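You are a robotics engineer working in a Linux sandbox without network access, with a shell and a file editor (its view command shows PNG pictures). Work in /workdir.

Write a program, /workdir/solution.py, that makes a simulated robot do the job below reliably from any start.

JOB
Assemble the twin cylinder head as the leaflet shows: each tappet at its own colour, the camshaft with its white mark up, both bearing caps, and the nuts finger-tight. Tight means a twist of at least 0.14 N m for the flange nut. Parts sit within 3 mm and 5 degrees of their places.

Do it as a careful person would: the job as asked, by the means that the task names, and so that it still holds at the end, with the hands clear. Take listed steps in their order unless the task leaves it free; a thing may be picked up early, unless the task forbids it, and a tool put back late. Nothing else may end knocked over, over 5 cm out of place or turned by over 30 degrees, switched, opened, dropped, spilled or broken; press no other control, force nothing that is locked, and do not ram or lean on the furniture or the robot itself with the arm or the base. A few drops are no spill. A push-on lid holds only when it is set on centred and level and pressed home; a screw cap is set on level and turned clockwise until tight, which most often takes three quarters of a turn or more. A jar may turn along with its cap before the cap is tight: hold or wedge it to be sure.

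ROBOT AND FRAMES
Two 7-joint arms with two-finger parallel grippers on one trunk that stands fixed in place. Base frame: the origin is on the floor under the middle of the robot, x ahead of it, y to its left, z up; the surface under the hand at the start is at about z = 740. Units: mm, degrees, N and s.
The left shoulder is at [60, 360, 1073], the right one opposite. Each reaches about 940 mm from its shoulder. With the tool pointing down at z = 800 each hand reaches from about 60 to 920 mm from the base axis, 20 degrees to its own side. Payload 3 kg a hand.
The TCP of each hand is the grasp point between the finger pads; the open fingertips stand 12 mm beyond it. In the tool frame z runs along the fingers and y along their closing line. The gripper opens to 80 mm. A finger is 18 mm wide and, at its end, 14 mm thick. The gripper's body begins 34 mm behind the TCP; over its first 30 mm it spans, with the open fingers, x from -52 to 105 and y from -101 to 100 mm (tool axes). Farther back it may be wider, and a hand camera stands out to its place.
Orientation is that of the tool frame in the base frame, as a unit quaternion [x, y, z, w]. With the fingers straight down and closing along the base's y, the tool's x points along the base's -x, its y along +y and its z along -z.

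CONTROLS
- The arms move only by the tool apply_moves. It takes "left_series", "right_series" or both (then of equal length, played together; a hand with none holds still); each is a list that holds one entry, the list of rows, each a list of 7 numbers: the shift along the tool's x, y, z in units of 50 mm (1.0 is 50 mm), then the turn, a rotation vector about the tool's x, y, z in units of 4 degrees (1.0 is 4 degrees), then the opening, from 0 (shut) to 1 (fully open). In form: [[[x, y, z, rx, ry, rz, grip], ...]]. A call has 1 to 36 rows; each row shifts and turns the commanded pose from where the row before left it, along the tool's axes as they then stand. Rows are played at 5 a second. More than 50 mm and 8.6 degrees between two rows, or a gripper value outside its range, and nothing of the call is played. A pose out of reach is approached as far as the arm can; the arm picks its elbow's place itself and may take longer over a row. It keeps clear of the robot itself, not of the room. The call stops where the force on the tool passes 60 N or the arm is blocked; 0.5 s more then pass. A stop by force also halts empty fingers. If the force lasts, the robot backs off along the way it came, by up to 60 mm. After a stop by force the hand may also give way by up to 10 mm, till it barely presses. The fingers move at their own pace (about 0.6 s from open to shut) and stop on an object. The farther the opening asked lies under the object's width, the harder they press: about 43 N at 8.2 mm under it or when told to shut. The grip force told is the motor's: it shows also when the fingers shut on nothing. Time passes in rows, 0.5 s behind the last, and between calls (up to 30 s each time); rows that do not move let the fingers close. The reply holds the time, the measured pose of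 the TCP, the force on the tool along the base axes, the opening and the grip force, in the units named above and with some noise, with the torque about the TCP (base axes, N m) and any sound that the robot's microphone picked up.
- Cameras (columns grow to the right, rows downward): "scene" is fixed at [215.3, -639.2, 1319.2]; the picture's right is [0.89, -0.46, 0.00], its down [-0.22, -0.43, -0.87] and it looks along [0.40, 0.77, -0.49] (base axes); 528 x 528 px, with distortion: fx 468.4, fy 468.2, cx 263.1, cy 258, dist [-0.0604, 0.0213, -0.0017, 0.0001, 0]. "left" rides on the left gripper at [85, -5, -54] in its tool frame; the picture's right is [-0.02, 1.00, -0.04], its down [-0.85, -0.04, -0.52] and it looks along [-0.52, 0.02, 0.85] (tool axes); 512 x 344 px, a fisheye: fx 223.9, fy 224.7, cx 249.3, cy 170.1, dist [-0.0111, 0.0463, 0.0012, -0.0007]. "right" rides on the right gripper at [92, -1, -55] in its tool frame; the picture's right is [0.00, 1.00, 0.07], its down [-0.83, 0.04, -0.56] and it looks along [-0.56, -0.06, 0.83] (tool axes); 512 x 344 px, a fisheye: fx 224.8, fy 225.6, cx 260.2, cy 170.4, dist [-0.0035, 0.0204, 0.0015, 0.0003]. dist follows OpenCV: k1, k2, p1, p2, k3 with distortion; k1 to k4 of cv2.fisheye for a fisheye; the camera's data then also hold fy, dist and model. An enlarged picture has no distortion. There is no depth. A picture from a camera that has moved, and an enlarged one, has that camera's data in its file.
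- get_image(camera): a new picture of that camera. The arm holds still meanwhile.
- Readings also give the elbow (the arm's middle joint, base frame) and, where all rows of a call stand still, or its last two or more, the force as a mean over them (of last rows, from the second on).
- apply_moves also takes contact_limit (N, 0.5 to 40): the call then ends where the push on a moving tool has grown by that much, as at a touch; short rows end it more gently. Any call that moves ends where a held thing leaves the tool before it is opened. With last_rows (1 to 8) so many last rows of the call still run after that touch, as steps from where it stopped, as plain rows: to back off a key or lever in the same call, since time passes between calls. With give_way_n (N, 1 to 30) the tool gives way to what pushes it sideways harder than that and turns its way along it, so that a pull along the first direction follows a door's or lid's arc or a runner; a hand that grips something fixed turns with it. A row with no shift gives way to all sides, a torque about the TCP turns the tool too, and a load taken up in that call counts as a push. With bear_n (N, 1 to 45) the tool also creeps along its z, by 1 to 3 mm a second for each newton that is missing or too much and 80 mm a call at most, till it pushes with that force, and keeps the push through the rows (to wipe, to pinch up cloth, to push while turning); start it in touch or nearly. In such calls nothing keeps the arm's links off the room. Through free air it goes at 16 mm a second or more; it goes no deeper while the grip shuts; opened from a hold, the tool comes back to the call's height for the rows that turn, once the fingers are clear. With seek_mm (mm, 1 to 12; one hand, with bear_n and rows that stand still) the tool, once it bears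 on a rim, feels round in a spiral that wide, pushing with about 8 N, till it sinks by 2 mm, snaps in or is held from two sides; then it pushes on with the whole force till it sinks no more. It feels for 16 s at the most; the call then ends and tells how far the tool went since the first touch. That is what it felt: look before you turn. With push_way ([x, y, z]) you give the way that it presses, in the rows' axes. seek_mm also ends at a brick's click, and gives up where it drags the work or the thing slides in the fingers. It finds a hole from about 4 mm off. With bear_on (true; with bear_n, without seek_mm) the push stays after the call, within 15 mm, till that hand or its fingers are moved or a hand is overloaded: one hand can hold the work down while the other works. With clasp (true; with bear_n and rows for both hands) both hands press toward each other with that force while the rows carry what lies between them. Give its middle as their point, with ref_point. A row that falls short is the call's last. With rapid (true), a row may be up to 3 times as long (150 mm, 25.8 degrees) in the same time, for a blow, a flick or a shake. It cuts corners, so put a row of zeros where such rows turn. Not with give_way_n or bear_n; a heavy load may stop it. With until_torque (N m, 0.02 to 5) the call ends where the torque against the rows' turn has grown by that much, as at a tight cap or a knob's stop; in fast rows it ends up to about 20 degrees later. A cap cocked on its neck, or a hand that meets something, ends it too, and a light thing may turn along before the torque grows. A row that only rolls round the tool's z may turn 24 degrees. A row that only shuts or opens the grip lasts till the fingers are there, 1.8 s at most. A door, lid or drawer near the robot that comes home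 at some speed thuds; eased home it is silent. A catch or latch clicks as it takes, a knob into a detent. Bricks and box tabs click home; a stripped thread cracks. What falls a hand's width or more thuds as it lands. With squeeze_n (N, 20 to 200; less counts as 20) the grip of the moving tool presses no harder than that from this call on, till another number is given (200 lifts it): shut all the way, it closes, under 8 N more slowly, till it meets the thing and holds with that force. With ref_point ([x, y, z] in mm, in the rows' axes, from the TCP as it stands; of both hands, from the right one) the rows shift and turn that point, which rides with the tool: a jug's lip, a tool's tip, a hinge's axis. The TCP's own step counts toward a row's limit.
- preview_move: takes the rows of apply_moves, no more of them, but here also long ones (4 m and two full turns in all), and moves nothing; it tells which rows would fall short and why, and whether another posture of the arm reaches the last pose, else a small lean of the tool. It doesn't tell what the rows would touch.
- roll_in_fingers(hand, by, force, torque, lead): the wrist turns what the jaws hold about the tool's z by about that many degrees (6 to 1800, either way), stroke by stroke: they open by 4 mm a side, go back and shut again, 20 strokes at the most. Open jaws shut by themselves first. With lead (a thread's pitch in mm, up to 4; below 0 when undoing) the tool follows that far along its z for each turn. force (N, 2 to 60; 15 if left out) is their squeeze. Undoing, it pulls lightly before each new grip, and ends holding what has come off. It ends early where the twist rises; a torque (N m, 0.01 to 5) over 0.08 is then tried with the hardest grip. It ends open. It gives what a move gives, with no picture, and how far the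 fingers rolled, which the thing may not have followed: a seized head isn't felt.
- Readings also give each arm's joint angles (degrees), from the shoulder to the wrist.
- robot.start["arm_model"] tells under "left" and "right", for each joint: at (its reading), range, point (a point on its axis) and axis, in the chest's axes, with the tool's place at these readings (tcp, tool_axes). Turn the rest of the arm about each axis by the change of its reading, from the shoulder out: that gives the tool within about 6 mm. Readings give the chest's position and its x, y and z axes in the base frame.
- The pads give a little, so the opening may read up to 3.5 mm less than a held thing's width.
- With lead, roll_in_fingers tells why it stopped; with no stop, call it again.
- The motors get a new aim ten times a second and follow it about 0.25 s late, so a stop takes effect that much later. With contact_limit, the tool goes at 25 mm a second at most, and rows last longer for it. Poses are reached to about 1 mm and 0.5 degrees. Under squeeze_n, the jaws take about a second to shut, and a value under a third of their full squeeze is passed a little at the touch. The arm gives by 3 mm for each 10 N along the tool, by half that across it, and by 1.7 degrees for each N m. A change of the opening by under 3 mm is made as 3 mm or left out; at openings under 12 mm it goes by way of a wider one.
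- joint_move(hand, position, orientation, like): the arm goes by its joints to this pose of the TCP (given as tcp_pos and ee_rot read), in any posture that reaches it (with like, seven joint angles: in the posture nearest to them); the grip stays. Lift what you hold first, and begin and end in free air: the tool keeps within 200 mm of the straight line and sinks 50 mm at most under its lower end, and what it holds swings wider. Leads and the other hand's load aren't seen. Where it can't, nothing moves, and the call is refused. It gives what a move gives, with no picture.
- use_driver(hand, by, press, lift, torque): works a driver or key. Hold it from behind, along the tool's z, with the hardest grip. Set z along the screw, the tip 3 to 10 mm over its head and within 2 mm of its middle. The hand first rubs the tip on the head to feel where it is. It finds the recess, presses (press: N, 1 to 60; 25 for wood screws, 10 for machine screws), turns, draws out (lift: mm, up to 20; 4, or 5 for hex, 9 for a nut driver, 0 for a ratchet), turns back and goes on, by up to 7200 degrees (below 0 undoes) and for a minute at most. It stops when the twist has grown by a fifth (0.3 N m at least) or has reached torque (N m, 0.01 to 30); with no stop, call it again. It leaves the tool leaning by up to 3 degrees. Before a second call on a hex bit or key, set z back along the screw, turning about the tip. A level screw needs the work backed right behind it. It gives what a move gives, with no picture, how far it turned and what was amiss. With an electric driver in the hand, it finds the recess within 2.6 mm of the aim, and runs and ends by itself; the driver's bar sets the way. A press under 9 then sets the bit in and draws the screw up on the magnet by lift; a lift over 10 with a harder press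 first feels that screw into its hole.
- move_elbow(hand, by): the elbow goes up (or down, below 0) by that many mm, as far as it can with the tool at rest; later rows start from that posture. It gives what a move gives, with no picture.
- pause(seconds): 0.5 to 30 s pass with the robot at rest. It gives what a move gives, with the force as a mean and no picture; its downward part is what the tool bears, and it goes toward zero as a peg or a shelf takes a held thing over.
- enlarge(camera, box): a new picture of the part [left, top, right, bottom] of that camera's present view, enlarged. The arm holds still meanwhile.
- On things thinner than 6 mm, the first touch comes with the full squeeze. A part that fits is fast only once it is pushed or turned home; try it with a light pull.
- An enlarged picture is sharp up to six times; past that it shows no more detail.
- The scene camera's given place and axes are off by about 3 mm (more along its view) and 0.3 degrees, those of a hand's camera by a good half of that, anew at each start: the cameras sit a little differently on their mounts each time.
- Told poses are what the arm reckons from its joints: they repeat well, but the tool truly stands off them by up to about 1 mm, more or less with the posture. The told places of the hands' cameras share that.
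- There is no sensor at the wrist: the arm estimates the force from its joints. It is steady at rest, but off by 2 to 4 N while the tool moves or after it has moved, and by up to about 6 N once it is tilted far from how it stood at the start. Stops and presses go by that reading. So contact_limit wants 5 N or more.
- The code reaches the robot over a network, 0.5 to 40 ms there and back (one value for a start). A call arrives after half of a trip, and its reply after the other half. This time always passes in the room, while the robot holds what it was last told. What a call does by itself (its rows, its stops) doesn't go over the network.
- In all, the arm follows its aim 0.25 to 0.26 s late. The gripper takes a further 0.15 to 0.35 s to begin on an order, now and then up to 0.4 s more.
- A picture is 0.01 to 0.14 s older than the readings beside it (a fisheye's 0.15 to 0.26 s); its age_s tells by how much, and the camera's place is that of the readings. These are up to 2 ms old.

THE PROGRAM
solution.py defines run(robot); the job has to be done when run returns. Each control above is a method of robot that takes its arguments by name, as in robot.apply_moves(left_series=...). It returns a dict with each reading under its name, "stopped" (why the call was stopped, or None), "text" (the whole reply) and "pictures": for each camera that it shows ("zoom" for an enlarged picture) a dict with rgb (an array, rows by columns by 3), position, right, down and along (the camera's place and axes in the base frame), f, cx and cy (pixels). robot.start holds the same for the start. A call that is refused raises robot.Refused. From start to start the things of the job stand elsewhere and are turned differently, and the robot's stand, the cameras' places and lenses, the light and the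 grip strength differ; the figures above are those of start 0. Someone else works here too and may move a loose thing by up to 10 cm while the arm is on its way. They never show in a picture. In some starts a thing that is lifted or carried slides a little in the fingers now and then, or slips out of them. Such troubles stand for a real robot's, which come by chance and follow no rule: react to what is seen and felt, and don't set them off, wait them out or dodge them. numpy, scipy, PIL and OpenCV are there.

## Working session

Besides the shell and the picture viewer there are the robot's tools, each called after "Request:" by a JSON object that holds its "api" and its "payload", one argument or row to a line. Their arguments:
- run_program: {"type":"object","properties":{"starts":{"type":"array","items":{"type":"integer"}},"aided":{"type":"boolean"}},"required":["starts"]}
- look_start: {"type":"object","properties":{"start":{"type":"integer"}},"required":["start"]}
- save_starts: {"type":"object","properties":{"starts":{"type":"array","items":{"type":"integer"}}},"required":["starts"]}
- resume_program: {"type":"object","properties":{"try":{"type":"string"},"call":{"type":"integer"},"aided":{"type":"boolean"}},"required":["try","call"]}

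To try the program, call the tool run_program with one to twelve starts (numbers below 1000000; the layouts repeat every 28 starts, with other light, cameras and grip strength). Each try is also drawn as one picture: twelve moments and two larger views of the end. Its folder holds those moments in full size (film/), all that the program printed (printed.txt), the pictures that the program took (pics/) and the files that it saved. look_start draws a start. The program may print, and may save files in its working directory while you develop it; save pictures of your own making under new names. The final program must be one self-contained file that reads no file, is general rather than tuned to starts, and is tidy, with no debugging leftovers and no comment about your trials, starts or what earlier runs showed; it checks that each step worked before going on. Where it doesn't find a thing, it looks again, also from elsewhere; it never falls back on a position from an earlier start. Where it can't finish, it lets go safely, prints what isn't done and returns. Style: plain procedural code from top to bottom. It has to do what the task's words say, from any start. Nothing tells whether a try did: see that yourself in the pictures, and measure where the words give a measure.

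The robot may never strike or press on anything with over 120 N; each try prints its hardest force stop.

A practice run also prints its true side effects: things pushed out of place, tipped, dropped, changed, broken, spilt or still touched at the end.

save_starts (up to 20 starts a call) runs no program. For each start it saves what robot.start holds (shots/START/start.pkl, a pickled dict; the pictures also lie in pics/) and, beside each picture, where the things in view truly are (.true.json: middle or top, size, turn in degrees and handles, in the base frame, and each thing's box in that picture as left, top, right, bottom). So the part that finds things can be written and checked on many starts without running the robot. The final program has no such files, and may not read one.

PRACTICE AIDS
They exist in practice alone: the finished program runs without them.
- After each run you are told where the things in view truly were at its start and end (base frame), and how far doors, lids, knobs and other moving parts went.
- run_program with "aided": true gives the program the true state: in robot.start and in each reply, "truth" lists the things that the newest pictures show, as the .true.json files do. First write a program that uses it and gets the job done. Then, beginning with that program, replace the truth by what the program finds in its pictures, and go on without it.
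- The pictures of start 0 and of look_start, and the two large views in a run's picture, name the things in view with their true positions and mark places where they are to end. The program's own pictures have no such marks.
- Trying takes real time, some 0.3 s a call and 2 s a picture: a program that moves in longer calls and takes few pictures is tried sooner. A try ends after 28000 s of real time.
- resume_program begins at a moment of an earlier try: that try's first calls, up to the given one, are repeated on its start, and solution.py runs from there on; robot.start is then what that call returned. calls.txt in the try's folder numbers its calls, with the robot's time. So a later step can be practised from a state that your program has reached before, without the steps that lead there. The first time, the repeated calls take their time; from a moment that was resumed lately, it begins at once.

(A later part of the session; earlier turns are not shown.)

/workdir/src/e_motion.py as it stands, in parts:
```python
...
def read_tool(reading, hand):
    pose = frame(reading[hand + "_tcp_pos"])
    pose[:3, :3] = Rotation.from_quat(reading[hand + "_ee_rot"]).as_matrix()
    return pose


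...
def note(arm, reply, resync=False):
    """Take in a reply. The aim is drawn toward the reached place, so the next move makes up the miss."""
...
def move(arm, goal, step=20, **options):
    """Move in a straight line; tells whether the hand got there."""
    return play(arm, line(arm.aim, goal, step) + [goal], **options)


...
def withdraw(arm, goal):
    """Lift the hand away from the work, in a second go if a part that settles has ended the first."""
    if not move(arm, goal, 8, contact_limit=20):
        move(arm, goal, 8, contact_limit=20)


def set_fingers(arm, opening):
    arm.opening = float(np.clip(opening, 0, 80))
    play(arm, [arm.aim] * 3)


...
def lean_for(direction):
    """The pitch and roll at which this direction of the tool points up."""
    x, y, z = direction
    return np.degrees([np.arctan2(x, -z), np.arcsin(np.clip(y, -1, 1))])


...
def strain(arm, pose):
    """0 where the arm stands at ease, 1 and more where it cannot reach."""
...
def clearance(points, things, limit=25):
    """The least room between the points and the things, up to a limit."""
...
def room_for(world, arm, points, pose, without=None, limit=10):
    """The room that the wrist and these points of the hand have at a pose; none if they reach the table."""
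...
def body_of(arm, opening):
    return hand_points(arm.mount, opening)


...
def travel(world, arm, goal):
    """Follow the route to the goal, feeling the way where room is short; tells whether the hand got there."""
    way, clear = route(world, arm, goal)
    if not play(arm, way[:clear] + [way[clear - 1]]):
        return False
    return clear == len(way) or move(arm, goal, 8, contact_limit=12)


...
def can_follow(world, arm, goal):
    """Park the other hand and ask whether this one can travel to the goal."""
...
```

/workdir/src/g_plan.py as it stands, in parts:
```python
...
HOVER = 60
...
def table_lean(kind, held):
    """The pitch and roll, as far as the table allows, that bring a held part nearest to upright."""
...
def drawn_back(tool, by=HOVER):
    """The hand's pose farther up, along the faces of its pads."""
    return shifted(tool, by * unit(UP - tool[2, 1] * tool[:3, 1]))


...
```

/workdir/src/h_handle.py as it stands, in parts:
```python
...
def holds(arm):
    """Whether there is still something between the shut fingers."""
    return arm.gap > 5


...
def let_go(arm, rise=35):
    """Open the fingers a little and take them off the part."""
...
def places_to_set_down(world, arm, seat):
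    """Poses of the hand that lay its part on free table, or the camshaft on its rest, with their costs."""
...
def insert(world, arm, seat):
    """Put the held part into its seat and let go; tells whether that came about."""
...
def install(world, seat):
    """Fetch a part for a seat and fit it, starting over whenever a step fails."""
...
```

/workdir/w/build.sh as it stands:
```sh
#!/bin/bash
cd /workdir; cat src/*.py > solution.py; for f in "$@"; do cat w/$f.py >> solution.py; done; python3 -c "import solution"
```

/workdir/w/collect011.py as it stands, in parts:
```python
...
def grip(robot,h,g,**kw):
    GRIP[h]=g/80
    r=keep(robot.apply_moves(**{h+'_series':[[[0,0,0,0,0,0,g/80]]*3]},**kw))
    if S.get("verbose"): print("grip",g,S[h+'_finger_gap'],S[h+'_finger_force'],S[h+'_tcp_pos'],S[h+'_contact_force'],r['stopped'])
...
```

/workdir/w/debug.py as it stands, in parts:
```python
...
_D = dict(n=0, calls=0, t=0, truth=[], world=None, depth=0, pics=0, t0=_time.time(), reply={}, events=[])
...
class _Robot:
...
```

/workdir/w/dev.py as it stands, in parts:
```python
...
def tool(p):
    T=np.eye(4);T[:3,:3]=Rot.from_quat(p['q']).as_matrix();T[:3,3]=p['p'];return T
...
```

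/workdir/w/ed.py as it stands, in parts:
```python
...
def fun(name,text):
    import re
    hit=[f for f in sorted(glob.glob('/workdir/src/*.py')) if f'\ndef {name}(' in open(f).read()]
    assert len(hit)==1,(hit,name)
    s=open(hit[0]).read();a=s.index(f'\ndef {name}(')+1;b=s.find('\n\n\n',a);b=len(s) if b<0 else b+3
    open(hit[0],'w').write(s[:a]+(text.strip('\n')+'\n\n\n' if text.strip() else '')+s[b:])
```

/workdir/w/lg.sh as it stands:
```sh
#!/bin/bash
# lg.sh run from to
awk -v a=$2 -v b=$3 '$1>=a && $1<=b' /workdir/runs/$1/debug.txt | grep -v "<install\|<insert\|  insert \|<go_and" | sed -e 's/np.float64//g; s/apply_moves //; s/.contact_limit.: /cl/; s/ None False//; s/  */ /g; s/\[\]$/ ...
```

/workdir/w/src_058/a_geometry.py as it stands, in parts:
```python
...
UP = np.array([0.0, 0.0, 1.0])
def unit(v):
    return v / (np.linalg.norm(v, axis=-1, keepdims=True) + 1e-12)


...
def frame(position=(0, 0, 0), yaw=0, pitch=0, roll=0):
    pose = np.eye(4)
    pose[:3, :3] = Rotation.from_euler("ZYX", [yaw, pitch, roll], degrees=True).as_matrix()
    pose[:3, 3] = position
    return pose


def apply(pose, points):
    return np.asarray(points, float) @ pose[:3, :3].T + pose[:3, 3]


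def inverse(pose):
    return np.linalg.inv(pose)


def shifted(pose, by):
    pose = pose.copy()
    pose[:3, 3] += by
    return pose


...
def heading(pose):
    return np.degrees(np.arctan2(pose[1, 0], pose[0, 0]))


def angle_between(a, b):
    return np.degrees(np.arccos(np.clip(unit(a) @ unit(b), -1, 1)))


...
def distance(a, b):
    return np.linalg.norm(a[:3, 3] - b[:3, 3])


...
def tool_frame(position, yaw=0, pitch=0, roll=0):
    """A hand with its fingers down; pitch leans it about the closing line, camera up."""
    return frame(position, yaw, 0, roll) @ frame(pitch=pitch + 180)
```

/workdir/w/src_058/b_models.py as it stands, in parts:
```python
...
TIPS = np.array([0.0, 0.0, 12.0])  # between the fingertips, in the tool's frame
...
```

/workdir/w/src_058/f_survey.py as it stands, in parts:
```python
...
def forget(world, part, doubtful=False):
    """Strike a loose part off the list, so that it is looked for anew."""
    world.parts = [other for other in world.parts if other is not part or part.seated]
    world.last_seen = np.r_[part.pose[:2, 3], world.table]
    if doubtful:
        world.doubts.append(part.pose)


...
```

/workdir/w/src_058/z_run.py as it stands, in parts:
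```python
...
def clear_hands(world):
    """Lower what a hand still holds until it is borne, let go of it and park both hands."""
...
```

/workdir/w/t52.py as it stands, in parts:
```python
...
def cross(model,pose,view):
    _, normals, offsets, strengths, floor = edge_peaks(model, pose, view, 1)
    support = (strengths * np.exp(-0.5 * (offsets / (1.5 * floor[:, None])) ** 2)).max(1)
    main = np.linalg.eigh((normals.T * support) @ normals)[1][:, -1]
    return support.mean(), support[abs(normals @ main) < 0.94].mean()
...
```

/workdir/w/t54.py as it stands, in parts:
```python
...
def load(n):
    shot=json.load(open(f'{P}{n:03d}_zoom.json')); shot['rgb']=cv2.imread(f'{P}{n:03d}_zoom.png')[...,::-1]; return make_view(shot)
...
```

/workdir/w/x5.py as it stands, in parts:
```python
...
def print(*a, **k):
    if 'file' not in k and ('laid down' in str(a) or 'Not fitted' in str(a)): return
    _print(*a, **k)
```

```bash
cd /workdir && w/lg.sh 059_start412 102 135 200 | grep -v "identify\|survey\|go_and_see"; echo ------; w/lg.sh 059_start418 66 112 200 | grep -v "identify\|go_and_see"
```

```text
 102 194 travel right P([697.1 -59.7 819. ] y124.4 t179.5) -> True 
 103 194 refit cap 0.70 (([-0.03,0.05,-0.1]),([0.06,0.01,-0.01]))
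 103 194 look_again right {cap P([708.7 -77.8 745.3] y34.4 t90.5) False None} -> True 
 104 194 plan_grip ({cap P([708.5 -76.7 744.4] y34.7 t89.9) False None}) seat -> right P([696.3 -59.1 758. ] y124.7 t179.9) w29.3 c34.0 [1.8s]
 105 198 travel right P([696.3 -59.1 818. ] y124.7 t179.9) -> True 
 107 203 shut 19.0 59.6
 108 203 refit cap 0.70 (([-0.24,-0.5,-0.34]),([-0.15,0.09,-0.24]))
 108 203 measure_held right -> True 
 108 203 <pick -> right [6.3s]
 108 203 line_up right seat
 108 203 <line_up -> None 
 108 203 set_down right seat
 110 208 travel right P([ 640. -200. 795.4] y120.0 t153.0) -> True 
 111 211 * {cl8} [640.2, -199.6, 760.3] F [0.2, -0.3, 0.3] gap 19.0 
 113 214 * {cl15} [631.4, -205.3, 762.9] F [-0.1, 1.0, 0.5] gap 26.9 
 114 216 * {cl15} [619.8, -212.0, 763.0] F [0.6, 1.0, 0.3] gap 26.9 
 115 220 * {cl20} [619.8, -212.1, 823.0] F [0.1, 1.0, 0.6] gap 26.9 
 115 220 forget {cap P([ 656.2 -215.1 749. ] y30.2 t63.2) False None} -> None 
 115 220 <set_down -> None 
 118 229 travel right P([ 689.4 -266.1 1073.7] y-60.0 t156.0) -> True 
 120 229 pick ({cap P([ 880.3 -158.2 744. ] y11.1 t0.2) False None},{cap P([ 655.5 -215.2 745.5] y30.5 t90.0) False None}) seat
 121 229 plan_grip ({cap P([ 880.3 -158.2 744. ] y11.1 t0.2) False None},{cap P([ 655.5 -215.2 745.5] y30.5 t90.0) False None}) seat -> right P([ 666.4 -233.7 759. ] y-59.5 t180.0) w29.3 c34.9 [2.6s]
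 122 238 travel right P([ 666.4 -233.7 819. ] y-59.5 t180.0) -> True 
 123 238 refit cap 0.71 (([0.,-0.02,-0.08]),([0.02,0.06,0.02]))
 123 238 look_again right {cap P([ 655.5 -215.2 745.5] y30.5 t90.0) False None} -> True 
 124 238 plan_grip ({cap P([ 655.2 -215.2 744.6] y30.5 t90.1) False None}) seat -> right P([ 666.1 -233.7 758. ] y-59.5 t179.9) w29.3 c34.6 [2.2s]
 125 242 travel right P([ 666.2 -233.6 818. ] y-59.5 t179.9) -> True 
 127 247 shut 18.7 59.7
 128 247 refit cap 0.72 (([-0.11,0.2,-0.07]),([0.37,-0.28,0.36]))
 128 247 measure_held right -> True 
 128 247 <pick -> right [6.0s]
 128 247 line_up right seat
 128 247 <line_up -> None 
 128 247 set_down right seat
 130 251 travel right P([ 640. -200. 795.6] y-30.0 t153.0) -> True 
 131 254 * {cl8} [640.2, -199.5, 760.7] F [-0.5, 0.2, 0.8] gap 18.7 
 133 258 * {cl15} [635.6, -209.3, 763.1] F [0.6, -0.2, 1.3] gap 26.6 
 134 260 * {cl15} [627.9, -220.1, 763.4] F [2.0, 0.2, 1.5] gap 26.6 
 135 263 * {cl20} [628.1, -219.9, 823.3] F [0.4, -1.6, 1.7] gap 26.6 
 135 263 forget {cap P([ 625. -183.5 749. ] y59.5 t62.6) False None} -> None 
 135 263 <set_down -> None 
------
 66 124 plan_grip ({camshaft P([544.7 -65.1 763.4] y-65.6 t53.4) False None}) seat -> left P([528.1 -24.9 766.9] y-68.1 t173.3) w32.6 c25.3 [4.2s]
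 67 131 travel left P([521.7 -27.5 826.5] y-68.1 t173.3) -> True 
 69 136 shut 22.3 30.7
 71 136 refit camshaft 0.60 (([-0.41,0.12,0.01]),([0.32,-0.21,-1.]))
 71 136 measure_held left -> True 
 71 136 <pick -> left [10.7s]
 71 136 line_up left seat
 71 136 <line_up -> None 
 71 136 set_down left seat
 74 149 travel left P([910. 370. 799.4] y-90.0 t153.0) -> True 
 75 153 * {cl8} [910.2, 370.5, 764.2] F [0.5, -0.8, -4.3] gap 22.3 
 77 158 * {cl20} [882.5, 370.1, 817.0] F [1.7, -0.7, -0.6] gap 30.1 
 77 158 forget {camshaft P([911.1 327.1 762.3] y-89.6 t33.9) False None} -> None 
 77 158 <set_down -> None 
 77 158 survey 
 79 162 travel left P([ 852.6 308.1 1079.4] y-160.0 t156.0) -> True 
 80 162 find_long_thing [821.38 594.68 765.85] 70 -> (P([880.9 599.6 765.8] y-83.0 t0.0),0.15) 
 80 162 find_long_thing [907.9 348.7 765.85] 70 -> (P([908.2 326.2 765.1] y-89.4 t0.0),0.32) 
 81 162 fit_camshaft P([908.2 326.2 765.1] y-89.4 t0.0) -> (P([907.8 327.9 755.3] y-88.5 t20.9),0.47) [2.4s]
 81 162 <survey -> None [4.7s]
 81 162 pick ({camshaft P([907.8 327.9 755.3] y-88.5 t20.9) False None}) seat
 82 162 plan_grip ({camshaft P([907.8 327.9 755.3] y-88.5 t20.9) False None}) seat -> left P([905.2 371.3 764.2] y-90.1 t155.9) w27.0 c22.3 
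 83 172 travel left P([880.7 371.4 818.9] y-90.1 t155.9) -> True 
 85 172 refit camshaft 0.58 (([-1.83,-0.93,1.87]),([0.13,0.08,-0.41]))
 85 172 look_again left {camshaft P([907.8 327.9 755.3] y-88.5 t20.9) False None} -> True 
 86 172 plan_grip ({camshaft P([906. 326.9 757.1] y-88.9 t21.0) False None}) seat -> left P([903.3 325.6 763.1] y-90.6 t153.3) w27.0 c16.0 
 87 174 travel left P([878.9 325.8 817.8] y-90.6 t153.3) -> True 
 92 182 shut 22.3 30.8
 94 182 refit camshaft 0.62 (([-0.04,0.08,-0.18]),([0.13,0.21,-0.93]))
 94 182 measure_held left -> True 
 94 182 <pick -> left [2.0s]
 94 182 line_up left seat
 96 185 * {} [904.6, 321.9, 807.1] F [1.3, -1.2, 0.2] gap 0.0 ['stopped in row 6 (left hand): the held thing left the tool; the commanded pose is now the measured one']
 96 185 travel left P([695.9 -62.8 898.8] y-98.3 t133.0) -> False 
 96 185 measure_held left -> False 
 96 185 <line_up -> None 
 96 185 set_down left seat
 96 185 forget {camshaft P([907.8 323.2 800.1] y-88.7 t22.0) False None} -> None 
 96 185 <set_down -> None 
 96 185 survey 
 98 189 travel left P([ 849.4 304.2 1079.4] y-160.0 t156.0) -> True 
 99 189 find_long_thing [818.96 594.96 765.85] 70 -> (P([835.4 572.3 765.7] y-7.8 t0.0),0.14) 
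 99 189 find_long_thing [937.95 354.79 765.85] 70 -> (P([939. 327.2 765. ] y-91.6 t0.0),0.33) 
 100 189 fit_camshaft P([939. 327.2 765. ] y-91.6 t0.0) -> (P([939.1 328.6 758.7] y88.8 t164.8),0.47) [4.3s]
 100 189 <survey -> None [6.7s]
 100 189 pick ({camshaft P([939.1 328.6 758.7] y88.8 t164.8) False None}) seat
 100 189 forget {camshaft P([939.1 328.6 758.7] y88.8 t164.8) False None} doubtful=True -> None 
 100 189 plan_grip ({camshaft P([939.1 328.6 758.7] y88.8 t164.8) False None}) seat -> None 
 100 189 <pick -> None 
 100 189 survey 
 102 198 travel left P([ 877.6 330.7 1079.4] y-180.0 t156.0) -> True 
 103 198 find_long_thing [937.58 352.63 765.85] 70 -> (P([938.5 326.9 765.2] y-91.5 t0.0),0.32) [1.0s]
 104 198 fit_camshaft P([938.5 326.9 765.2] y-91.5 t0.0) -> (P([938.4 328.4 758.3] y88.6 t171.9),0.45) [4.5s]
 104 198 <survey -> None [5.9s]
 104 198 pick ({camshaft P([938.4 328.4 758.3] y88.6 t171.9) False None}) seat
 104 198 forget {camshaft P([938.4 328.4 758.3] y88.6 t171.9) False None} doubtful=True -> None 
 104 198 plan_grip ({camshaft P([938.4 328.4 758.3] y88.6 t171.9) False None}) seat -> None 
 104 198 <pick -> None 
 104 198 survey 
 106 205 travel left P([ 876.9 330.5 1079.4] y-180.0 t156.0) -> True 
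 107 205 find_long_thing [938. 352.15 765.85] 70 -> (P([939. 327.2 765.2] y-91.6 t0.0),0.32) [1.0s]
 108 205 fit_camshaft P([939. 327.2 765.2] y-91.6 t0.0) -> (P([938.9 328.5 758.4] y88.6 t171.3),0.45) [4.2s]
 108 205 <survey -> None [5.5s]
 108 205 pick ({camshaft P([938.9 328.5 758.4] y88.6 t171.3) False None}) seat
 108 205 forget {camshaft P([938.9 328.5 758.4] y88.6 t171.3) False None} doubtful=True -> None 
 108 205 plan_grip ({camshaft P([938.9 328.5 758.4] y88.6 t171.3) False None}) seat -> None 
 108 205 <pick -> None 
 108 205 survey 
 110 212 travel left P([ 877.4 330.7 1079.4] y-180.0 t156.0) -> True 
 111 212 find_long_thing [938.04 352.19 765.85] 70 -> (P([936. 327.2 765.1] y-92.4 t0.0),0.29) 
 112 212 fit_camshaft P([936. 327.2 765.1] y-92.4 t0.0) -> (P([938.6 328.3 758.4] y88.6 t164.3),0.45) [4.2s]
 112 212 <survey -> None [5.5s]
 112 212 pick ({camshaft P([938.6 328.3 758.4] y88.6 t164.3) False None}) seat
 112 212 forget {camshaft P([938.6 328.3 758.4] y88.6 t164.3) False None} doubtful=True -> None 
 112 212 plan_grip ({camshaft P([938.6 328.3 758.4] y88.6 t164.3) False None}) seat -> None 
 112 212 <pick -> None 
 112 212 survey 
```

```bash
cd /workdir && ls w/*.py | tr '\n' ' '; grep -l "world.pkl" w/*.py; cat src/f_survey.py src/z_run.py
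```

```text
w/base.py w/base2.py w/collect011.py w/debug.py w/dev.py w/e1.py w/e2.py w/e3.py w/e4.py w/e5.py w/e6.py w/e7.py w/ed.py w/endcheck.py w/final_055.py w/mont.py w/quick.py w/refine.py w/set.py w/t1.py w/t10.py w/t11.py w/t12.py w/t13.py w/t14.py w/t15.py w/t16.py w/t17.py w/t18.py w/t19.py w/t2.py w/t20.py w/t21.py w/t22.py w/t23.py w/t24.py w/t25.py w/t26.py w/t27.py w/t28.py w/t29.py w/t3.py w/t30.py w/t31.py w/t32.py w/t33.py w/t34.py w/t35.py w/t36.py w/t37.py w/t38.py w/t39.py w/t4.py w/t40.py w/t41.py w/t42.py w/t43.py w/t44.py w/t45.py w/t46.py w/t47.py w/t48.py w/t49.py w/t5.py w/t50.py w/t51.py w/t52.py w/t53.py w/t54.py w/t6.py w/t7.py w/t8.py w/t9.py w/truth.py w/x1.py w/x10.py w/x11.py w/x12.py w/x2.py w/x3.py w/x4.py w/x5.py w/x6.py w/x7.py w/x8.py w/x9.py w/debug.py
w/set.py
w/t1.py
w/t14.py
w/t15.py
w/t16.py
w/t17.py
w/t22.py
w/t23.py
w/t30.py
w/t31.py
w/t33.py
w/t34.py
w/t35.py
w/t39.py
w/t44.py
w/t47.py
w/t48.py
w/t49.py
w/t50.py
w/t51.py
w/t53.py
w/x7.py
w/x8.py
w/x9.py
# ---------------------------------------------------------------- getting to know the work place

ROUGH_TABLE_Z = 740.0  # serves until the head is measured
EYE_HEIGHT = 420
STATIONS = ((0, -130), (-270, -70), (270, -70), (200, 90), (-200, 90), (0, 110), (430, -20), (-430, -20),
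            (150, -220), (-150, -220), (400, 220), (-400, 220), (620, 60), (-620, 60))
NEEDED = {"tappet": 4, "camshaft": 1, "cap": 2, "nut": 4}


def over_head(world, x, y, z=0):
    return apply(world.head, (x, y, z))


def spot_head(world, model):
    """Look over the table from one place after another until the head shows."""
    for x, y in itertools.product((490, 620, 380), (130, -130, 400, -400)):
        target = np.array([x + 70, y, world.table])
        arm = go_and_see(world, np.array([x, y, world.table + EYE_HEIGHT]), target)
        view = picture(world, arm, target, 250)
        pose, score = find_head(model, view, world.table)
        if score > 0.35:
            return pose, view
    raise RuntimeError("the cylinder head is nowhere to be seen")


def measure_head(world):
    """Find the head's pose, the scale of the set, the colours' order and the leaflet."""
    model = head_model()
    pose, first = spot_head(world, model)
    arm = min(world.arms, key=lambda arm: np.linalg.norm(arm.shoulder - pose[:3, 3]))
    close, wide = [], []
    for x, y in ((-150, -90), (150, -90), (130, 70), (-130, 70)):
        middle = apply(pose, (0, 0, RIM_Z))
        go_and_see(world, apply(pose, (x, y, 0)) + EYE_HEIGHT * UP, apply(pose, (x / 2, 70, 0)), [arm])
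        close.append(dict(picture(world, arm, middle, 150), arm=arm))
        wide.append(picture(world, arm, apply(pose, (x / 2, 70, 0)), 290))
        starts = [magnified(pose, factor, first["pose"][:3, 3]) for factor in np.arange(0.94, 1.07, 0.02)]
        pose, _ = max((fit(model, start, [first] + close, (5, 5, 10, 0, 0, 2, 0.04), (8, 5, 3))
                       for start in starts), key=lambda result: result[1])
    pose, score = fit(model, pose, close, (3, 3, 5, 0, 0, 1, 0.02), (3, 1.5, 1.5))
    world.colours = [max((colour_at(view, apply(pose, patch_points(x))) for view in close),
                         key=lambda result: result[1])[0] for x in BORE_X]
    if score < 0.3 or set(world.colours) != set(COLOURS):
        raise RuntimeError("the cylinder head does not look as expected")
    world.scale, world.table, world.bare_head = pose[2, 2], pose[2, 3], close
    world.head = magnified(pose, 1 / world.scale, pose[:3, 3])
    world.models = {name: scaled(make(), world.scale) for name, make in (
        ("head", head_model), ("rest", rest_model), ("tappet", tappet_model), ("camshaft", camshaft_model),
        ("cap", cap_model), ("nut", nut_model))}
    world.fixtures.append((world.models["head"], world.head))
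    measure_leaflet(world, wide)


def measure_leaflet(world, views):
    """Add the leaflet to the things that the hands must keep clear of, with a wide margin if it shows badly."""
    shades = []
    for view in views:
        view["screens"] = view["fingers"] + world.fixtures
        bare, palest = map_table(world, view), view["log"].min(2)
        white = ndimage.grey_closing(palest, 25) > np.median(palest[bare] if bare.any() else palest) + 0.5
        shade = np.where(bare, -1, white & ~silhouette(view, view["screens"], 4))
        shades.append(cv2.GaussianBlur(shade.astype(np.float32), (0, 0), 4))
    pose, score = find_leaflet(world.head, views, shades)
    scale = np.linalg.norm(pose[:3, 0])
    model = scaled(leaflet_model(4 if score > 0.4 else 25), scale)
    world.fixtures.append((model, magnified(pose, 1 / scale, pose[:3, 3])))


def map_table(world, view):
    """Add the bare table that a view shows to the map; gives its pixels."""
    round_head = apply(world.head, lattice((-250, 250), (-140, 80), (0, 0), 10).reshape(-1, 3))
    bare = bare_pixels(view, np.vstack([round_head, GRID[world.bare] + world.table * UP]))
    world.bare |= on_grid(view, bare, world.table)
    return bare


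def add_part(world, kind, pose, view):
    part = SimpleNamespace(kind=kind, model=world.models[kind], pose=pose, seated=False)
    part.colour = tappet_colour(part, view)
    world.parts.append(part)


def forget(world, part, doubtful=False):
    """Strike a loose part off the list, so that it is looked for anew."""
    world.parts = [other for other in world.parts if other is not part or part.seated]
    world.last_seen = np.r_[part.pose[:2, 3], world.table]
    if doubtful:
        world.doubts.append(part.pose)


def is_mirage(world, pose):
    """Whether a part seen at this very place has come to nothing time and again."""
    return sum(distance(doubt, pose) < 15 for doubt in world.doubts) >= 3


def missing(world):
    return [kind for kind, count in NEEDED.items() if sum(part.kind == kind for part in world.parts) < count]


def find_camshaft(world, arm, view, bare):
    """Look for the camshaft at the large spots of a view, on its rest and on the head."""
    model = world.models["camshaft"]
    spots = list(large_spots(view, odd_pixels(view, bare), world.table + 28)[:3])
    if world.rest is not None:
        spots += [apply(world.rest, (0, 0, REST_Z * world.scale)), over_head(world, 0, 0, SADDLE_Z * world.scale)]
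    for spot in spots:
        pose, score = find_long_thing(model, view, spot, 70)
        if score > 0.2:
            close = picture(world, arm, apply(pose, SHAFT_MIDDLE), 160)
            pose, score = fit_camshaft(model, pose, close)
            if score > 0.36:
                add_part(world, "camshaft", pose, close)
                return


def find_rest(world, arm, view, bare):
    """Add the camshaft's rest to the things that the hands must keep clear of."""
    spots = [part.pose[:3, 3] for part in world.parts if part.kind == "camshaft"]
    for spot in spots + list(large_spots(view, odd_pixels(view, bare), world.table)[:2]):
        spot = np.r_[spot[:2], world.table]
        if in_picture(view, spot, 40):
            pose, score = find_long_thing(world.models["rest"], picture(world, arm, spot, 170), spot, 100)
            if score > 0.48:
                world.rest = pose
                world.fixtures.append((world.models["rest"], pose))
                return


def look_over_table(world, arm, target, radius):
    """From where the hand stands, map the table round a target and name what lies there."""
    view = picture(world, arm, target, radius)
    bare = map_table(world, view)
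    if "camshaft" in missing(world):
        find_camshaft(world, arm, view, bare)
    if world.rest is None and "camshaft" not in missing(world):
        view["screens"] = view["fingers"] + known_things(world)
        find_rest(world, arm, view, bare)
    models = {kind: world.models[kind] for kind in ("tappet", "cap", "nut")}
    tried = []
    while set(missing(world)) & set(models) and len(tried) < 18:
        view["screens"] = view["fingers"] + known_things(world)
        spots = [spot for spot in small_spots(view, odd_pixels(view, bare), world.table)
                 if np.linalg.norm(spot - target) < radius and all(np.linalg.norm(spot - old) > 22 for old in tried)]
        if not spots:
            return
        tried.append(spots[0])
        close = picture(world, arm, spots[0] + 10 * UP, 75)
        found = identify(models, close, spots[0], 30)
        if found and not is_mirage(world, found[1]):
            add_part(world, *found, close)


def look_as_before(world, earlier, point, radius):
    """A new picture from where an earlier one was taken."""
    arm = earlier["arm"]
    arm.opening = 80.0
    make_way(world, arm)
    if not travel(world, arm, earlier["tool"]):
        travel(world, arm, earlier["tool"])
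    return picture(world, arm, point, radius)


def search_head(world):
    """Look for missing parts on and round the head, by what has changed since it was bare."""
    middle = over_head(world, 0, 0, RIM_Z * world.scale)
    views = [look_as_before(world, earlier, middle, 150) for earlier in world.bare_head]
    known = [(part.model, part.pose) for part in world.parts]
    changes = [new_edges(view, earlier, middle[2] - 20) * ~silhouette(view, known, 4)
               for view, earlier in zip(views, world.bare_head)]
    blots = [cv2.GaussianBlur(change, (0, 0), 3) for change in changes]
    for spot in changed_spots(world.head, views, changes)[:5]:
        kinds = [kind for kind in missing(world) if kind != "camshaft"]
        if not kinds:
            return
        near = spot + ring(8, 6)
        shown = [in_sight(view, near).mean() * sample(view, near, blot).mean() for view, blot in zip(views, blots)]
        pair = []
        for k in np.argsort(shown)[-2:]:
            close = look_as_before(world, world.bare_head[k], spot, 60)
            pair.append(dict(close, unchanged=sample(views[k], level_under(close, spot[2]), blots[k])[..., 0] < 0.05))
        for kind in kinds:
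            pose = find_tumbled(kind, world.models[kind], pair, spot)
            if pose is not None and not is_mirage(world, pose):
                add_part(world, kind, pose, pair[1])
                break


def survey(world):
    """Look for every part that is not accounted for, first where one was last seen."""
    stations = [over_head(world, x, y) for x, y in STATIONS]
    if world.last_seen is not None:
        stations = sorted(stations + [world.last_seen], key=lambda at: np.linalg.norm(at - world.last_seen))
    for count, station in enumerate(stations, 1):
        if not missing(world):
            return
        try:
            arm = go_and_see(world, station + EYE_HEIGHT * UP, station)
        except RuntimeError:
            continue
        look_over_table(world, arm, station, 240)
        if count == (2 if world.last_seen is not None else len(stations)) and missing(world):
            search_head(world)


# ---------------------------------------------------------------- the job


def align_camshaft(world):
    """Turn the white mark up again if the camshaft has rolled in its bearings."""
    seat = next(seat for seat in world.seats if seat.kind == "camshaft")
    for _ in range(3):
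        error = seat_error(world, None, seat.part, seat)
        if error is None or error[1] < 2.8:
            return
        arm = pick(world, [seat.part], seat)
        if arm:
            pose = arm.tool @ arm.held
            upright = pose @ frame(roll=-np.degrees(np.arctan2(pose[2, 1], pose[2, 2])))
            move(arm, upright @ inverse(pose) @ arm.aim, 1, contact_limit=20)
            let_go(arm)


def retighten(world):
    """Go over the nuts twice more, since each one eases its neighbour on the cap as it comes tight."""
    for seat in [seat for seat in world.seats if seat.kind == "nut"] * 2:
        seat.done = False
        seat.done = tighten(world, stand_over_nut(world, seat.part), seat.part, seat, snug=True)


def inspect(world):
    """Look over the finished head; a part that has left its place counts as not done."""
    arm = go_and_see(world, over_head(world, 0, -60, 380), over_head(world, 0, 0, SADDLE_Z))
    for seat in reversed(world.seats):
        if seat.done and seat.kind != "tappet":
            seat.offset = locate_head(world, arm, seat)
            seat.done = is_home(seat_error(world, arm, seat.part, seat))


def clear_hands(world):
    """Lower what a hand still holds until it is borne, let go of it and park both hands."""
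    for arm in world.arms:
        if arm.part and holds(arm):
            move(arm, at_height(arm.aim, world.table), 5, contact_limit=8)
            let_go(arm, HOVER)
    make_way(world, None)


def new_world(robot):
    """What is known of the work place.

    bare maps the free table, fixtures are models to keep clear of, failures are poses at which
    a hand has failed and doubts are poses at which a part did not turn out to be.
    """
    return SimpleNamespace(arms=[new_arm(robot, hand) for hand in ("left", "right")], table=ROUGH_TABLE_Z,
                           bare=np.zeros(GRID.shape[:2], bool), fixtures=[], parts=[], seats=[],
                           failures=[], doubts=[], rest=None, last_seen=None)


def assemble(world):
    for arm in world.arms:
        calibrate_camera(world, arm)
    measure_head(world)
    world.seats = list_seats(world)
    survey(world)
    for kind, seats in itertools.groupby(world.seats, lambda seat: seat.kind):
        for seat in seats:
            install(world, seat)
        if kind != "tappet":
            align_camshaft(world)
    retighten(world)
    inspect(world)


def run(robot):
    world = new_world(robot)
    try:
        assemble(world)
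    except (RuntimeError, ValueError, cv2.error, robot.Refused) as trouble:
        print("Stopped:", trouble)
    undone = [f"{seat.colour or ''} {seat.kind}".strip() for seat in world.seats if not seat.done]
    if undone or not world.seats:
        print("Not fitted:", ", ".join(undone) or "all parts")
    else:
        print("The cylinder head is assembled.")
    clear_hands(world)
```

View /workdir/runs/059_start418/film.png

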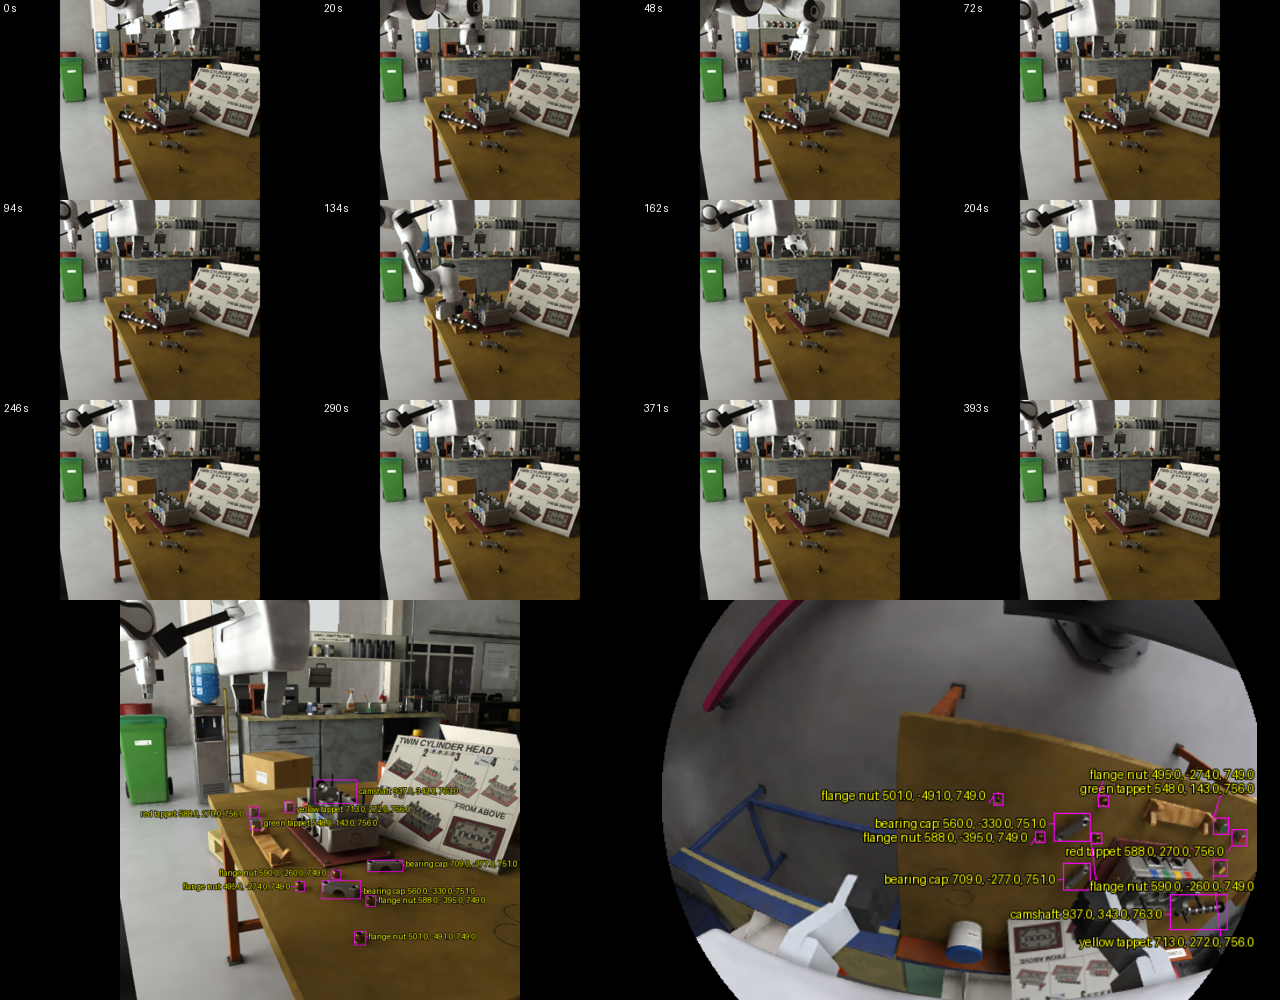

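```bash
cd /workdir && grep -n "find_long_thing\|fit_camshaft" runs/059_start418/debug.txt | head -20 | cut -c1-170; tail -14 runs/059_start418/debug.txt | cut -c1-200; grep -n "GRID\b\|CELL" src/*.py; grep -n "find_long_thing\|fit_camshaft" runs/058_start418/debug.txt | head -8 | cut -c1-170; cat runs/055_start26/printed.txt;  cat runs/058_start418/printed.txt | head -3
```

```text
26:  33    52    find_long_thing   [530.35 -32.73 765.85] 70 -> (P([542.6 -63.1 765.6] y-68.0 t0.0),0.41) 
27:  34    52    fit_camshaft  P([542.6 -63.1 765.6] y-68.0 t0.0)  -> (P([542.6 -62.4 760.5] y-65.4 t52.7),0.60) [2.4s]
28:  35    52    find_long_thing   [542.61 -62.4  737.85] 100 -> (P([521.5 -35.6 738.5] y82.0 t0.0),0.72) 
82:  80   162      find_long_thing   [821.38 594.68 765.85] 70 -> (P([880.9 599.6 765.8] y-83.0 t0.0),0.15) 
83:  80   162      find_long_thing   [907.9  348.7  765.85] 70 -> (P([908.2 326.2 765.1] y-89.4 t0.0),0.32) 
84:  81   162      fit_camshaft  P([908.2 326.2 765.1] y-89.4 t0.0)  -> (P([907.8 327.9 755.3] y-88.5 t20.9),0.47) [2.4s]
111:  99   189      find_long_thing   [818.96 594.96 765.85] 70 -> (P([835.4 572.3 765.7] y-7.8 t0.0),0.14) 
112:  99   189      find_long_thing   [937.95 354.79 765.85] 70 -> (P([939.  327.2 765. ] y-91.6 t0.0),0.33) 
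113: 100   189      fit_camshaft  P([939.  327.2 765. ] y-91.6 t0.0)  -> (P([939.1 328.6 758.7] y88.8 t164.8),0.47) [4.3s]
123: 103   198      find_long_thing   [937.58 352.63 765.85] 70 -> (P([938.5 326.9 765.2] y-91.5 t0.0),0.32) [1.0s]
124: 104   198      fit_camshaft  P([938.5 326.9 765.2] y-91.5 t0.0)  -> (P([938.4 328.4 758.3] y88.6 t171.9),0.45) [4.5s]
134: 107   205      find_long_thing   [938.   352.15 765.85] 70 -> (P([939.  327.2 765.2] y-91.6 t0.0),0.32) [1.0s]
135: 108   205      fit_camshaft  P([939.  327.2 765.2] y-91.6 t0.0)  -> (P([938.9 328.5 758.4] y88.6 t171.3),0.45) [4.2s]
145: 111   212      find_long_thing   [938.04 352.19 765.85] 70 -> (P([936.  327.2 765.1] y-92.4 t0.0),0.29) 
146: 112   212      fit_camshaft  P([936.  327.2 765.1] y-92.4 t0.0)  -> (P([938.6 328.3 758.4] y88.6 t164.3),0.45) [4.2s]
156: 115   219      find_long_thing   [938.04 352.55 765.85] 70 -> (P([939.1 326.8 765.2] y-91.6 t0.0),0.32) 
157: 116   219      fit_camshaft  P([939.1 326.8 765.2] y-91.6 t0.0)  -> (P([938.9 328.4 758.4] y88.8 t157.2),0.45) [4.1s]
167: 119   226      find_long_thing   [937.73 351.95 765.85] 70 -> (P([938.9 326.8 765.2] y-91.6 t0.0),0.31) 
168: 120   226      fit_camshaft  P([938.9 326.8 765.2] y-91.6 t0.0)  -> (P([938.7 328.1 758.5] y88.6 t172.6),0.45) [4.4s]
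178: 123   233      find_long_thing   [938.09 352.51 765.85] 70 -> (P([939.  327.  765.2] y-91.6 t0.0),0.31) 
RuntimeError: a camshaft does not go into its place

 210   393  travel  left P([ 330.   519.9 1123. ] y-0.0 t180.0) -> True 
 210   393  head P([701.6 -62.6 737.9] y-98.0 t0.0) 1.0866522008289414 ['P([ 866.5 -223.1  737.2] y-77.1 t0.4)', 'P([521.5 -35.6 738.5] y82.0 t0.0)']
 210   393  {tappet P([547.3 146.8 752.6] y-0.3 t0.5) False green} [-170.9 -167.5   13.6]
 210   393  {nut P([ 589.  -258.3  745.5] y34.9 t0.1) False None} [192.8 -77.4   7.1]
 210   393  {nut P([ 493.  -272.8  745.5] y42.4 t0.2) False None} [ 218.4 -163.     7. ]
 210   393  {tappet P([733.2 141.6 752.8] y-0.0 t0.1) False blue} [-190.1    2.5   13.7]
 210   393  {tappet P([713.9 272.6 752.6] y-0.0 t0.1) False yellow} [-307.   -31.9   13.5]
 210   393  {tappet P([587.9 270.5 752.6] y-0.0 t0.1) False red} [-288.9 -146.5   13.6]
 210   393  {cap P([ 557.9 -328.5  749. ] y40.8 t3.9) False None} [260.8 -96.7  10.2]
 210   393  {cap P([ 708.6 -274.5  747.4] y63.9 t0.3) False None} [192.2  33.7   8.8]
 210   393  {nut P([ 498.3 -490.5  745.5] y1.4 t0.2) False None} [ 416.1 -130.1    7.1]
 210   393  {nut P([ 586.  -393.7  745.6] y17.3 t0.2) False None} [316.6 -62.7   7.1]
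src/d_finding.py:250:CELL = 5
src/d_finding.py:251:GRID = lattice((100, 1300), (-1100, 1100), (0, 0), CELL)[:, :, 0]
src/d_finding.py:256:    cells = GRID + table * UP
src/f_survey.py:72:    bare = bare_pixels(view, np.vstack([round_head, GRID[world.bare] + world.table * UP]))
src/h_handle.py:125:    free = CELL * ndimage.distance_transform_edt(ndimage.binary_closing(world.bare))[::6, ::6]
src/h_handle.py:129:             for spot, room in zip(GRID[::6, ::6][free > 25], free[free > 25])]
src/z_run.py:51:                           bare=np.zeros(GRID.shape[:2], bool), fixtures=[], parts=[], seats=[],
26:  33    49    find_long_thing   [529.65 -32.86 766.15] 70 -> (P([542.8 -63.1 765.8] y-68.0 t0.0),0.42) 
27:  34    49    fit_camshaft  P([542.8 -63.1 765.8] y-68.0 t0.0)  -> (P([542.6 -62.5 760.6] y-65.4 t52.4),0.59) [1.6s]
28:  35    49    find_long_thing   [542.6  -62.5  738.15] 100 -> (P([521.4 -35.6 738.7] y-98.0 t0.0),0.74) 
81:  80   142      find_long_thing   [907.57 317.94 766.15] 70 -> (P([908.1 295.5 765.5] y-89.7 t0.0),0.34) 
82:  81   142      fit_camshaft  P([908.1 295.5 765.5] y-89.7 t0.0)  -> (P([907.6 297.1 755.4] y-88.8 t23.1),0.47) [1.7s]
109: 105   182        fit_camshaft  P([701.9 -63.8 868.1] y-98.0 t0.1)  -> (P([702.4 -62.2 866.5] y-97.9 t0.3),0.52) [1.7s]
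118: 108   185      fit_camshaft  P([701.9 -63.8 868.1] y-98.0 t0.1)  -> (P([702.3 -62.1 866.5] y-98.0 t0.4),0.52) [1.7s]
A camshaft was laid down for a new grip.
A camshaft has slipped out of the fingers.
A camshaft was laid down for a new grip.
A camshaft was laid down for a new grip.
The cylinder head is assembled.
A camshaft was laid down for a new grip.
dropped [0, 0]
dropped [90, 0]
```

View /workdir/runs/059_start418/bare.png

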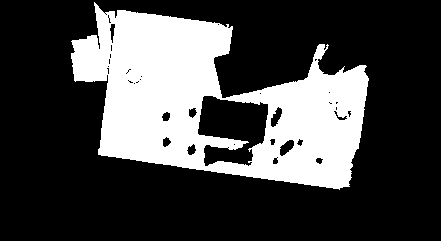

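```bash
cd /workdir && cat w/x9.py | head -40; cat > w/x13.py <<'E'


def _world(robot, path):
    w = _pickle.load(open(path, 'rb')); r = _Robot(robot)
    rep = robot.pause(seconds=0.5)
    for a in w.arms:
        a.robot = r; a.aim = a.tool = read_tool(rep, a.hand); a.joints = rep[a.hand + '_joint angles']; a.gap = rep[a.hand + '_finger_gap']; a.opening = 80.0 if a.gap > 70 else 0.0
    w.failures, w.doubts = [], []
    return w
def _cap(arm):
    T = [t for t in arm.robot.get_image(camera=arm.hand).get('truth', []) if 'cap' in t['name']]
    t = min(T, key=lambda t: np.linalg.norm(np.array(t['centre']) - arm.tool[:3, 3]))
    return t
def run(robot):
    w = _world(robot, '/workdir/runs/059_start412/world.pkl'); arm = w.arms[1]
    t = _cap(arm); print(t, w.table, w.scale)
    way = unit(-arm.aim[:3, 2] * (1, 1, 0)); c0 = np.array(t['centre'])
    def show(s):
        t = _cap(arm); d = np.array(t['centre']) - c0; print(s, 'tilt', t['tilt'], 's %.1f z %.1f' % (d @ way, d[2]), 'gap', arm.gap, arm.tool[2, 3], _D['reply'].get('right_contact_force'))
    move(arm, shifted(arm.aim, -2 * UP), 1, contact_limit=8); show('lower')
    set_fingers(arm, arm.gap + 3.2); show('open')
    for k in range(8):
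        move(arm, shifted(arm.aim, 3 * way + 0.4 * UP), 3); show('move')
E
w/build.sh debug x13
```

```text
def _attach(robot, run):
    world = _pickle.load(open(f'/workdir/runs/{run}/world.pkl', 'rb')); _D['world'] = world
    r = robot.pause(seconds=0.5)
    for a in world.arms: a.robot = robot; note(a, r, True); a.opening = a.gap
    for v in world.bare_head:
        rgb = v['rgb'].astype(np.float32); v['log'] = np.log(rgb + .25 * float(np.median(rgb)) + 6)
    return world
def _run(robot):
    world = _attach(robot, '049_start230')
    install(world, world.seats[4])
    clear_hands(world)
```

Request:
{"api": "resume_program", "payload": {
  "try": "059_start412",
  "call": 111,
  "aided": true
}}

```text
start 412: the program ran to its end; ended at 223 s after 22 calls; force stops 0; side effects: ch cap0 is still touched; picture: runs/060_start412/film.png
truly, at the start (base frame, mm): red tappet middle [484.0, 466.0, 749.0], turned 44.0 degrees; yellow tappet middle [599.0, 623.0, 749.0], turned 161.0 degrees; green tappet middle [591.0, 486.0, 749.0], turned 67.0 degrees; blue tappet middle [476.0, 397.0, 749.0], turned -35.0 degrees; camshaft middle [544.0, 202.0, 770.0], turned -85.0 degrees; bearing cap middle [682.0, -61.0, 744.0], turned -59.0 degrees; bearing cap middle [881.0, -159.0, 744.0], turned 11.0 degrees; flange nut middle [583.0, -74.0, 742.0], turned 97.0 degrees; flange nut middle [519.0, -152.0, 742.0], turned 134.0 degrees; flange nut middle [568.0, 38.0, 742.0], turned -103.0 degrees; flange nut middle [552.0, -49.0, 742.0], turned -176.0 degrees
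truly, at the end (base frame, mm): red tappet middle [484.0, 466.0, 749.0], turned 44.0 degrees; yellow tappet middle [599.0, 623.0, 749.0], turned 161.0 degrees; green tappet middle [591.0, 486.0, 749.0], turned 67.0 degrees; blue tappet middle [476.0, 397.0, 749.0], turned -35.0 degrees; camshaft middle [723.0, 218.0, 861.0], turned -85.0 degrees; bearing cap middle [636.0, -228.0, 748.0], turned 30.0 degrees; bearing cap middle [881.0, -159.0, 744.0], turned 11.0 degrees; flange nut middle [583.0, -74.0, 742.0], turned 97.0 degrees; flange nut middle [519.0, -152.0, 742.0], turned 134.0 degrees; flange nut middle [568.0, 38.0, 742.0], turned -103.0 degrees; flange nut middle [552.0, -49.0, 742.0], turned -176.0 degrees
{'name': 'bearing cap', 'centre': [656.0, -216.0, 750.0], 'size': [21.0, 81.0, 19.0], 'yaw': 30.0, 'tilt': 64, 'foot_top_z': [736.0, 764.0]} 734.7448950444501 1.0718561517581047
lower tilt 64 s 0.0 z -1.0 gap 19.0 759.2 [0.1, 0.1, 2.0]
open tilt 87 s 0.5 z -4.0 gap 22.1 759.7 [-0.7, 0.2, 5.0]
move tilt 83 s 2.7 z -4.0 gap 21.4 761.0 [-0.2, 1.1, 5.2]
move tilt 83 s 5.0 z -4.0 gap 21.4 761.0 [0.9, 0.5, 3.0]
move tilt 83 s 9.4 z -4.0 gap 21.4 761.0 [0.4, 0.7, 3.1]
move tilt 83 s 11.7 z -4.0 gap 21.4 761.1 [-0.1, -0.3, 1.5]
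move tilt 83 s 14.4 z -4.0 gap 21.4 761.1 [0.8, 0.9, 1.5]
move tilt 83 s 17.5 z -3.0 gap 21.4 761.8 [1.7, -0.4, 1.1]
move tilt 83 s 21.1 z -2.0 gap 21.4 762.0 [-0.1, -0.5, 0.2]
move tilt 83 s 23.3 z -2.0 gap 21.4 763.0 [0.9, 0.3, 0.3]
```

```bash
cd /workdir && cp w/src_058/g_plan.py w/src_058/h_handle.py src/ && python3 - <<'E'
import sys; sys.path.insert(0,'w')
from ed import *
fun('table_lean','''def table_lean(kind, held):
    """The pitch and roll, as far as the table allows, that bring a held part nearest to upright.

    A cap that would only fall back from its long edge is laid flat.
    """
    up = held[:3, 2]
    level = np.cross(held[:3, 0 if kind == "camshaft" else 1], (0, 1, 0))
    if kind in ("cap", "camshaft") and np.linalg.norm(level) > 0.7 and up[2] > -0.3:
        up = (0, 0 if kind == "cap" else np.copysign(1, up[1]), 0) - np.sign(level[2]) * level
    return np.clip(lean_for(up), (-26, -27), (42, 27))
''')
fun('let_go','''def let_go(arm, rise=35):
    """Open the fingers a little and lift them off."""
    part, arm.part = arm.part, None
    part.pose = arm.tool @ arm.held
    set_fingers(arm, arm.gap + 8)
    withdraw(arm, drawn_back(arm.aim, rise))
''')
fun('set_down','''def rolling_stroke(world, part, pose):
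    """Poses of a far leaning hand whose fingertips draw a cap's upper edge round, one face nearer to upright.

    There are none for a part that needs no rolling.
    """
    if part.kind != "cap" or pose[2, 2] > 0.7:
        return []
    x, y, _ = pose[:3, 0] * pose[2, 2] - pose[:3, 2]
    ground = frame(np.r_[pose[:2, 3], world.table], np.degrees(np.arctan2(y, x)))
    front, _, top = apply(inverse(ground) @ pose, part.model["corners"]).max(0)
    arc = [(0, 40)] + [(turn, -2) for turn in range(0, 57, 4)] + [(56, 25)]
    touches = [apply(ground @ frame((front, 0, 0), pitch=turn), (-3.5, 0, top + lift)) for turn, lift in arc]
    return [tool_frame(touch, heading(ground), 57) @ frame((9, 0, 0) - TIPS) for touch in touches]


def roll_over(world, arm, part):
    """Roll a cap that lies on its side or its back, if the hand can get there."""
    stroke = rolling_stroke(world, part, part.pose)
    if stroke and can_follow(world, arm, stroke[1]):
        arm.opening = 28.0
        if travel(world, arm, stroke[0]) and move(arm, stroke[1], 3, contact_limit=20):
            play(arm, stroke[2:-1], contact_limit=20)
        withdraw(arm, shifted(arm.aim, (stroke[-1] - stroke[-2])[:3, 3]))


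def can_lay(world, arm, tool):
    """Whether there is room to lay the held part down with the hand like this, and to roll it over there."""
    pose, body = tool @ arm.held, body_of(arm, arm.gap + 8)
    others = [(other.model, other.pose) for other in world.parts if other is not arm.part]
    return (all(strain(arm, step) < 1 and room_for(world, arm, body, step) > 3
                for step in [tool] + rolling_stroke(world, arm.part, pose)[::2])
            and clearance(apply(pose, arm.part.model["edges"][:, :3]), others, 40) > 30)


def set_down(world, arm, seat):
    """Lay the part down as near upright as can be, else back where it lay, unless it has slipped out.

    Either way it is then looked for anew.
    """
    part = arm.part
    part.pose = arm.tool @ arm.held
    tools = (tool for _, tool in sorted(places_to_set_down(world, arm, seat), key=lambda option: option[0])
             if can_lay(world, arm, tool))
    for tool in itertools.chain(itertools.islice(tools, 0, 60, 5), [arm.gripped_at]):
        if holds(arm) and can_follow(world, arm, tool) and travel(world, arm, shifted(tool, 35 * UP)):
            move(arm, tool, 4, contact_limit=8)
            if distance(arm.tool, tool) < 12:
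                let_go(arm, HOVER)
                if tool is not arm.gripped_at:
                    roll_over(world, arm, part)
                break
    if arm.part and holds(arm):
        raise RuntimeError(f"there is no place to lay the {part.kind} down")
    print(f"A {part.kind}", "has slipped out of the fingers." if arm.part else "was laid down for a new grip.")
    arm.part = None
    world.failures.append((arm, arm.gripped_at))
    forget(world, part)
''')
E
cat > w/x13.py <<'E'


def _attach(robot, run):
    world = _pickle.load(open(f'/workdir/runs/{run}/world.pkl', 'rb')); _D['world'] = world
    r = robot.pause(seconds=0.5)
    for a in world.arms: a.robot = robot; note(a, r, True); a.opening = a.gap
    for v in world.bare_head:
        rgb = v['rgb'].astype(np.float32); v['log'] = np.log(rgb + .25 * float(np.median(rgb)) + 6)
    return world
def _cap(arm):
    T = [t for t in arm.robot.get_image(camera=arm.hand).get('truth', []) if 'cap' in t['name']]
    return min(T, key=lambda t: np.linalg.norm(np.array(t['centre']) - arm.tool[:3, 3])) if T else None
_play = play
def play(arm, poses, **o):
    if o.get('contact_limit') == 20 and angle_between(arm.aim[:3, 2], -UP) > 50:
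        r = _play(arm, poses, **o); F = _D['reply'][arm.hand + '_contact_force']; t = _cap(arm)
        print(' stroke', r, t and (t['tilt'], t['centre']), F); _D['n'] += 1
        if _D['n'] > 9: raise RuntimeError('enough')
        return r
    return _play(arm, poses, **o)
def _run(robot):
    world = _attach(robot, '059_start412')
    world.last_seen = np.array([655, -215, world.table])
    install(world, world.seats[5])
    clear_hands(world)
E
w/build.sh debug x13
```

```text
(no output)
```

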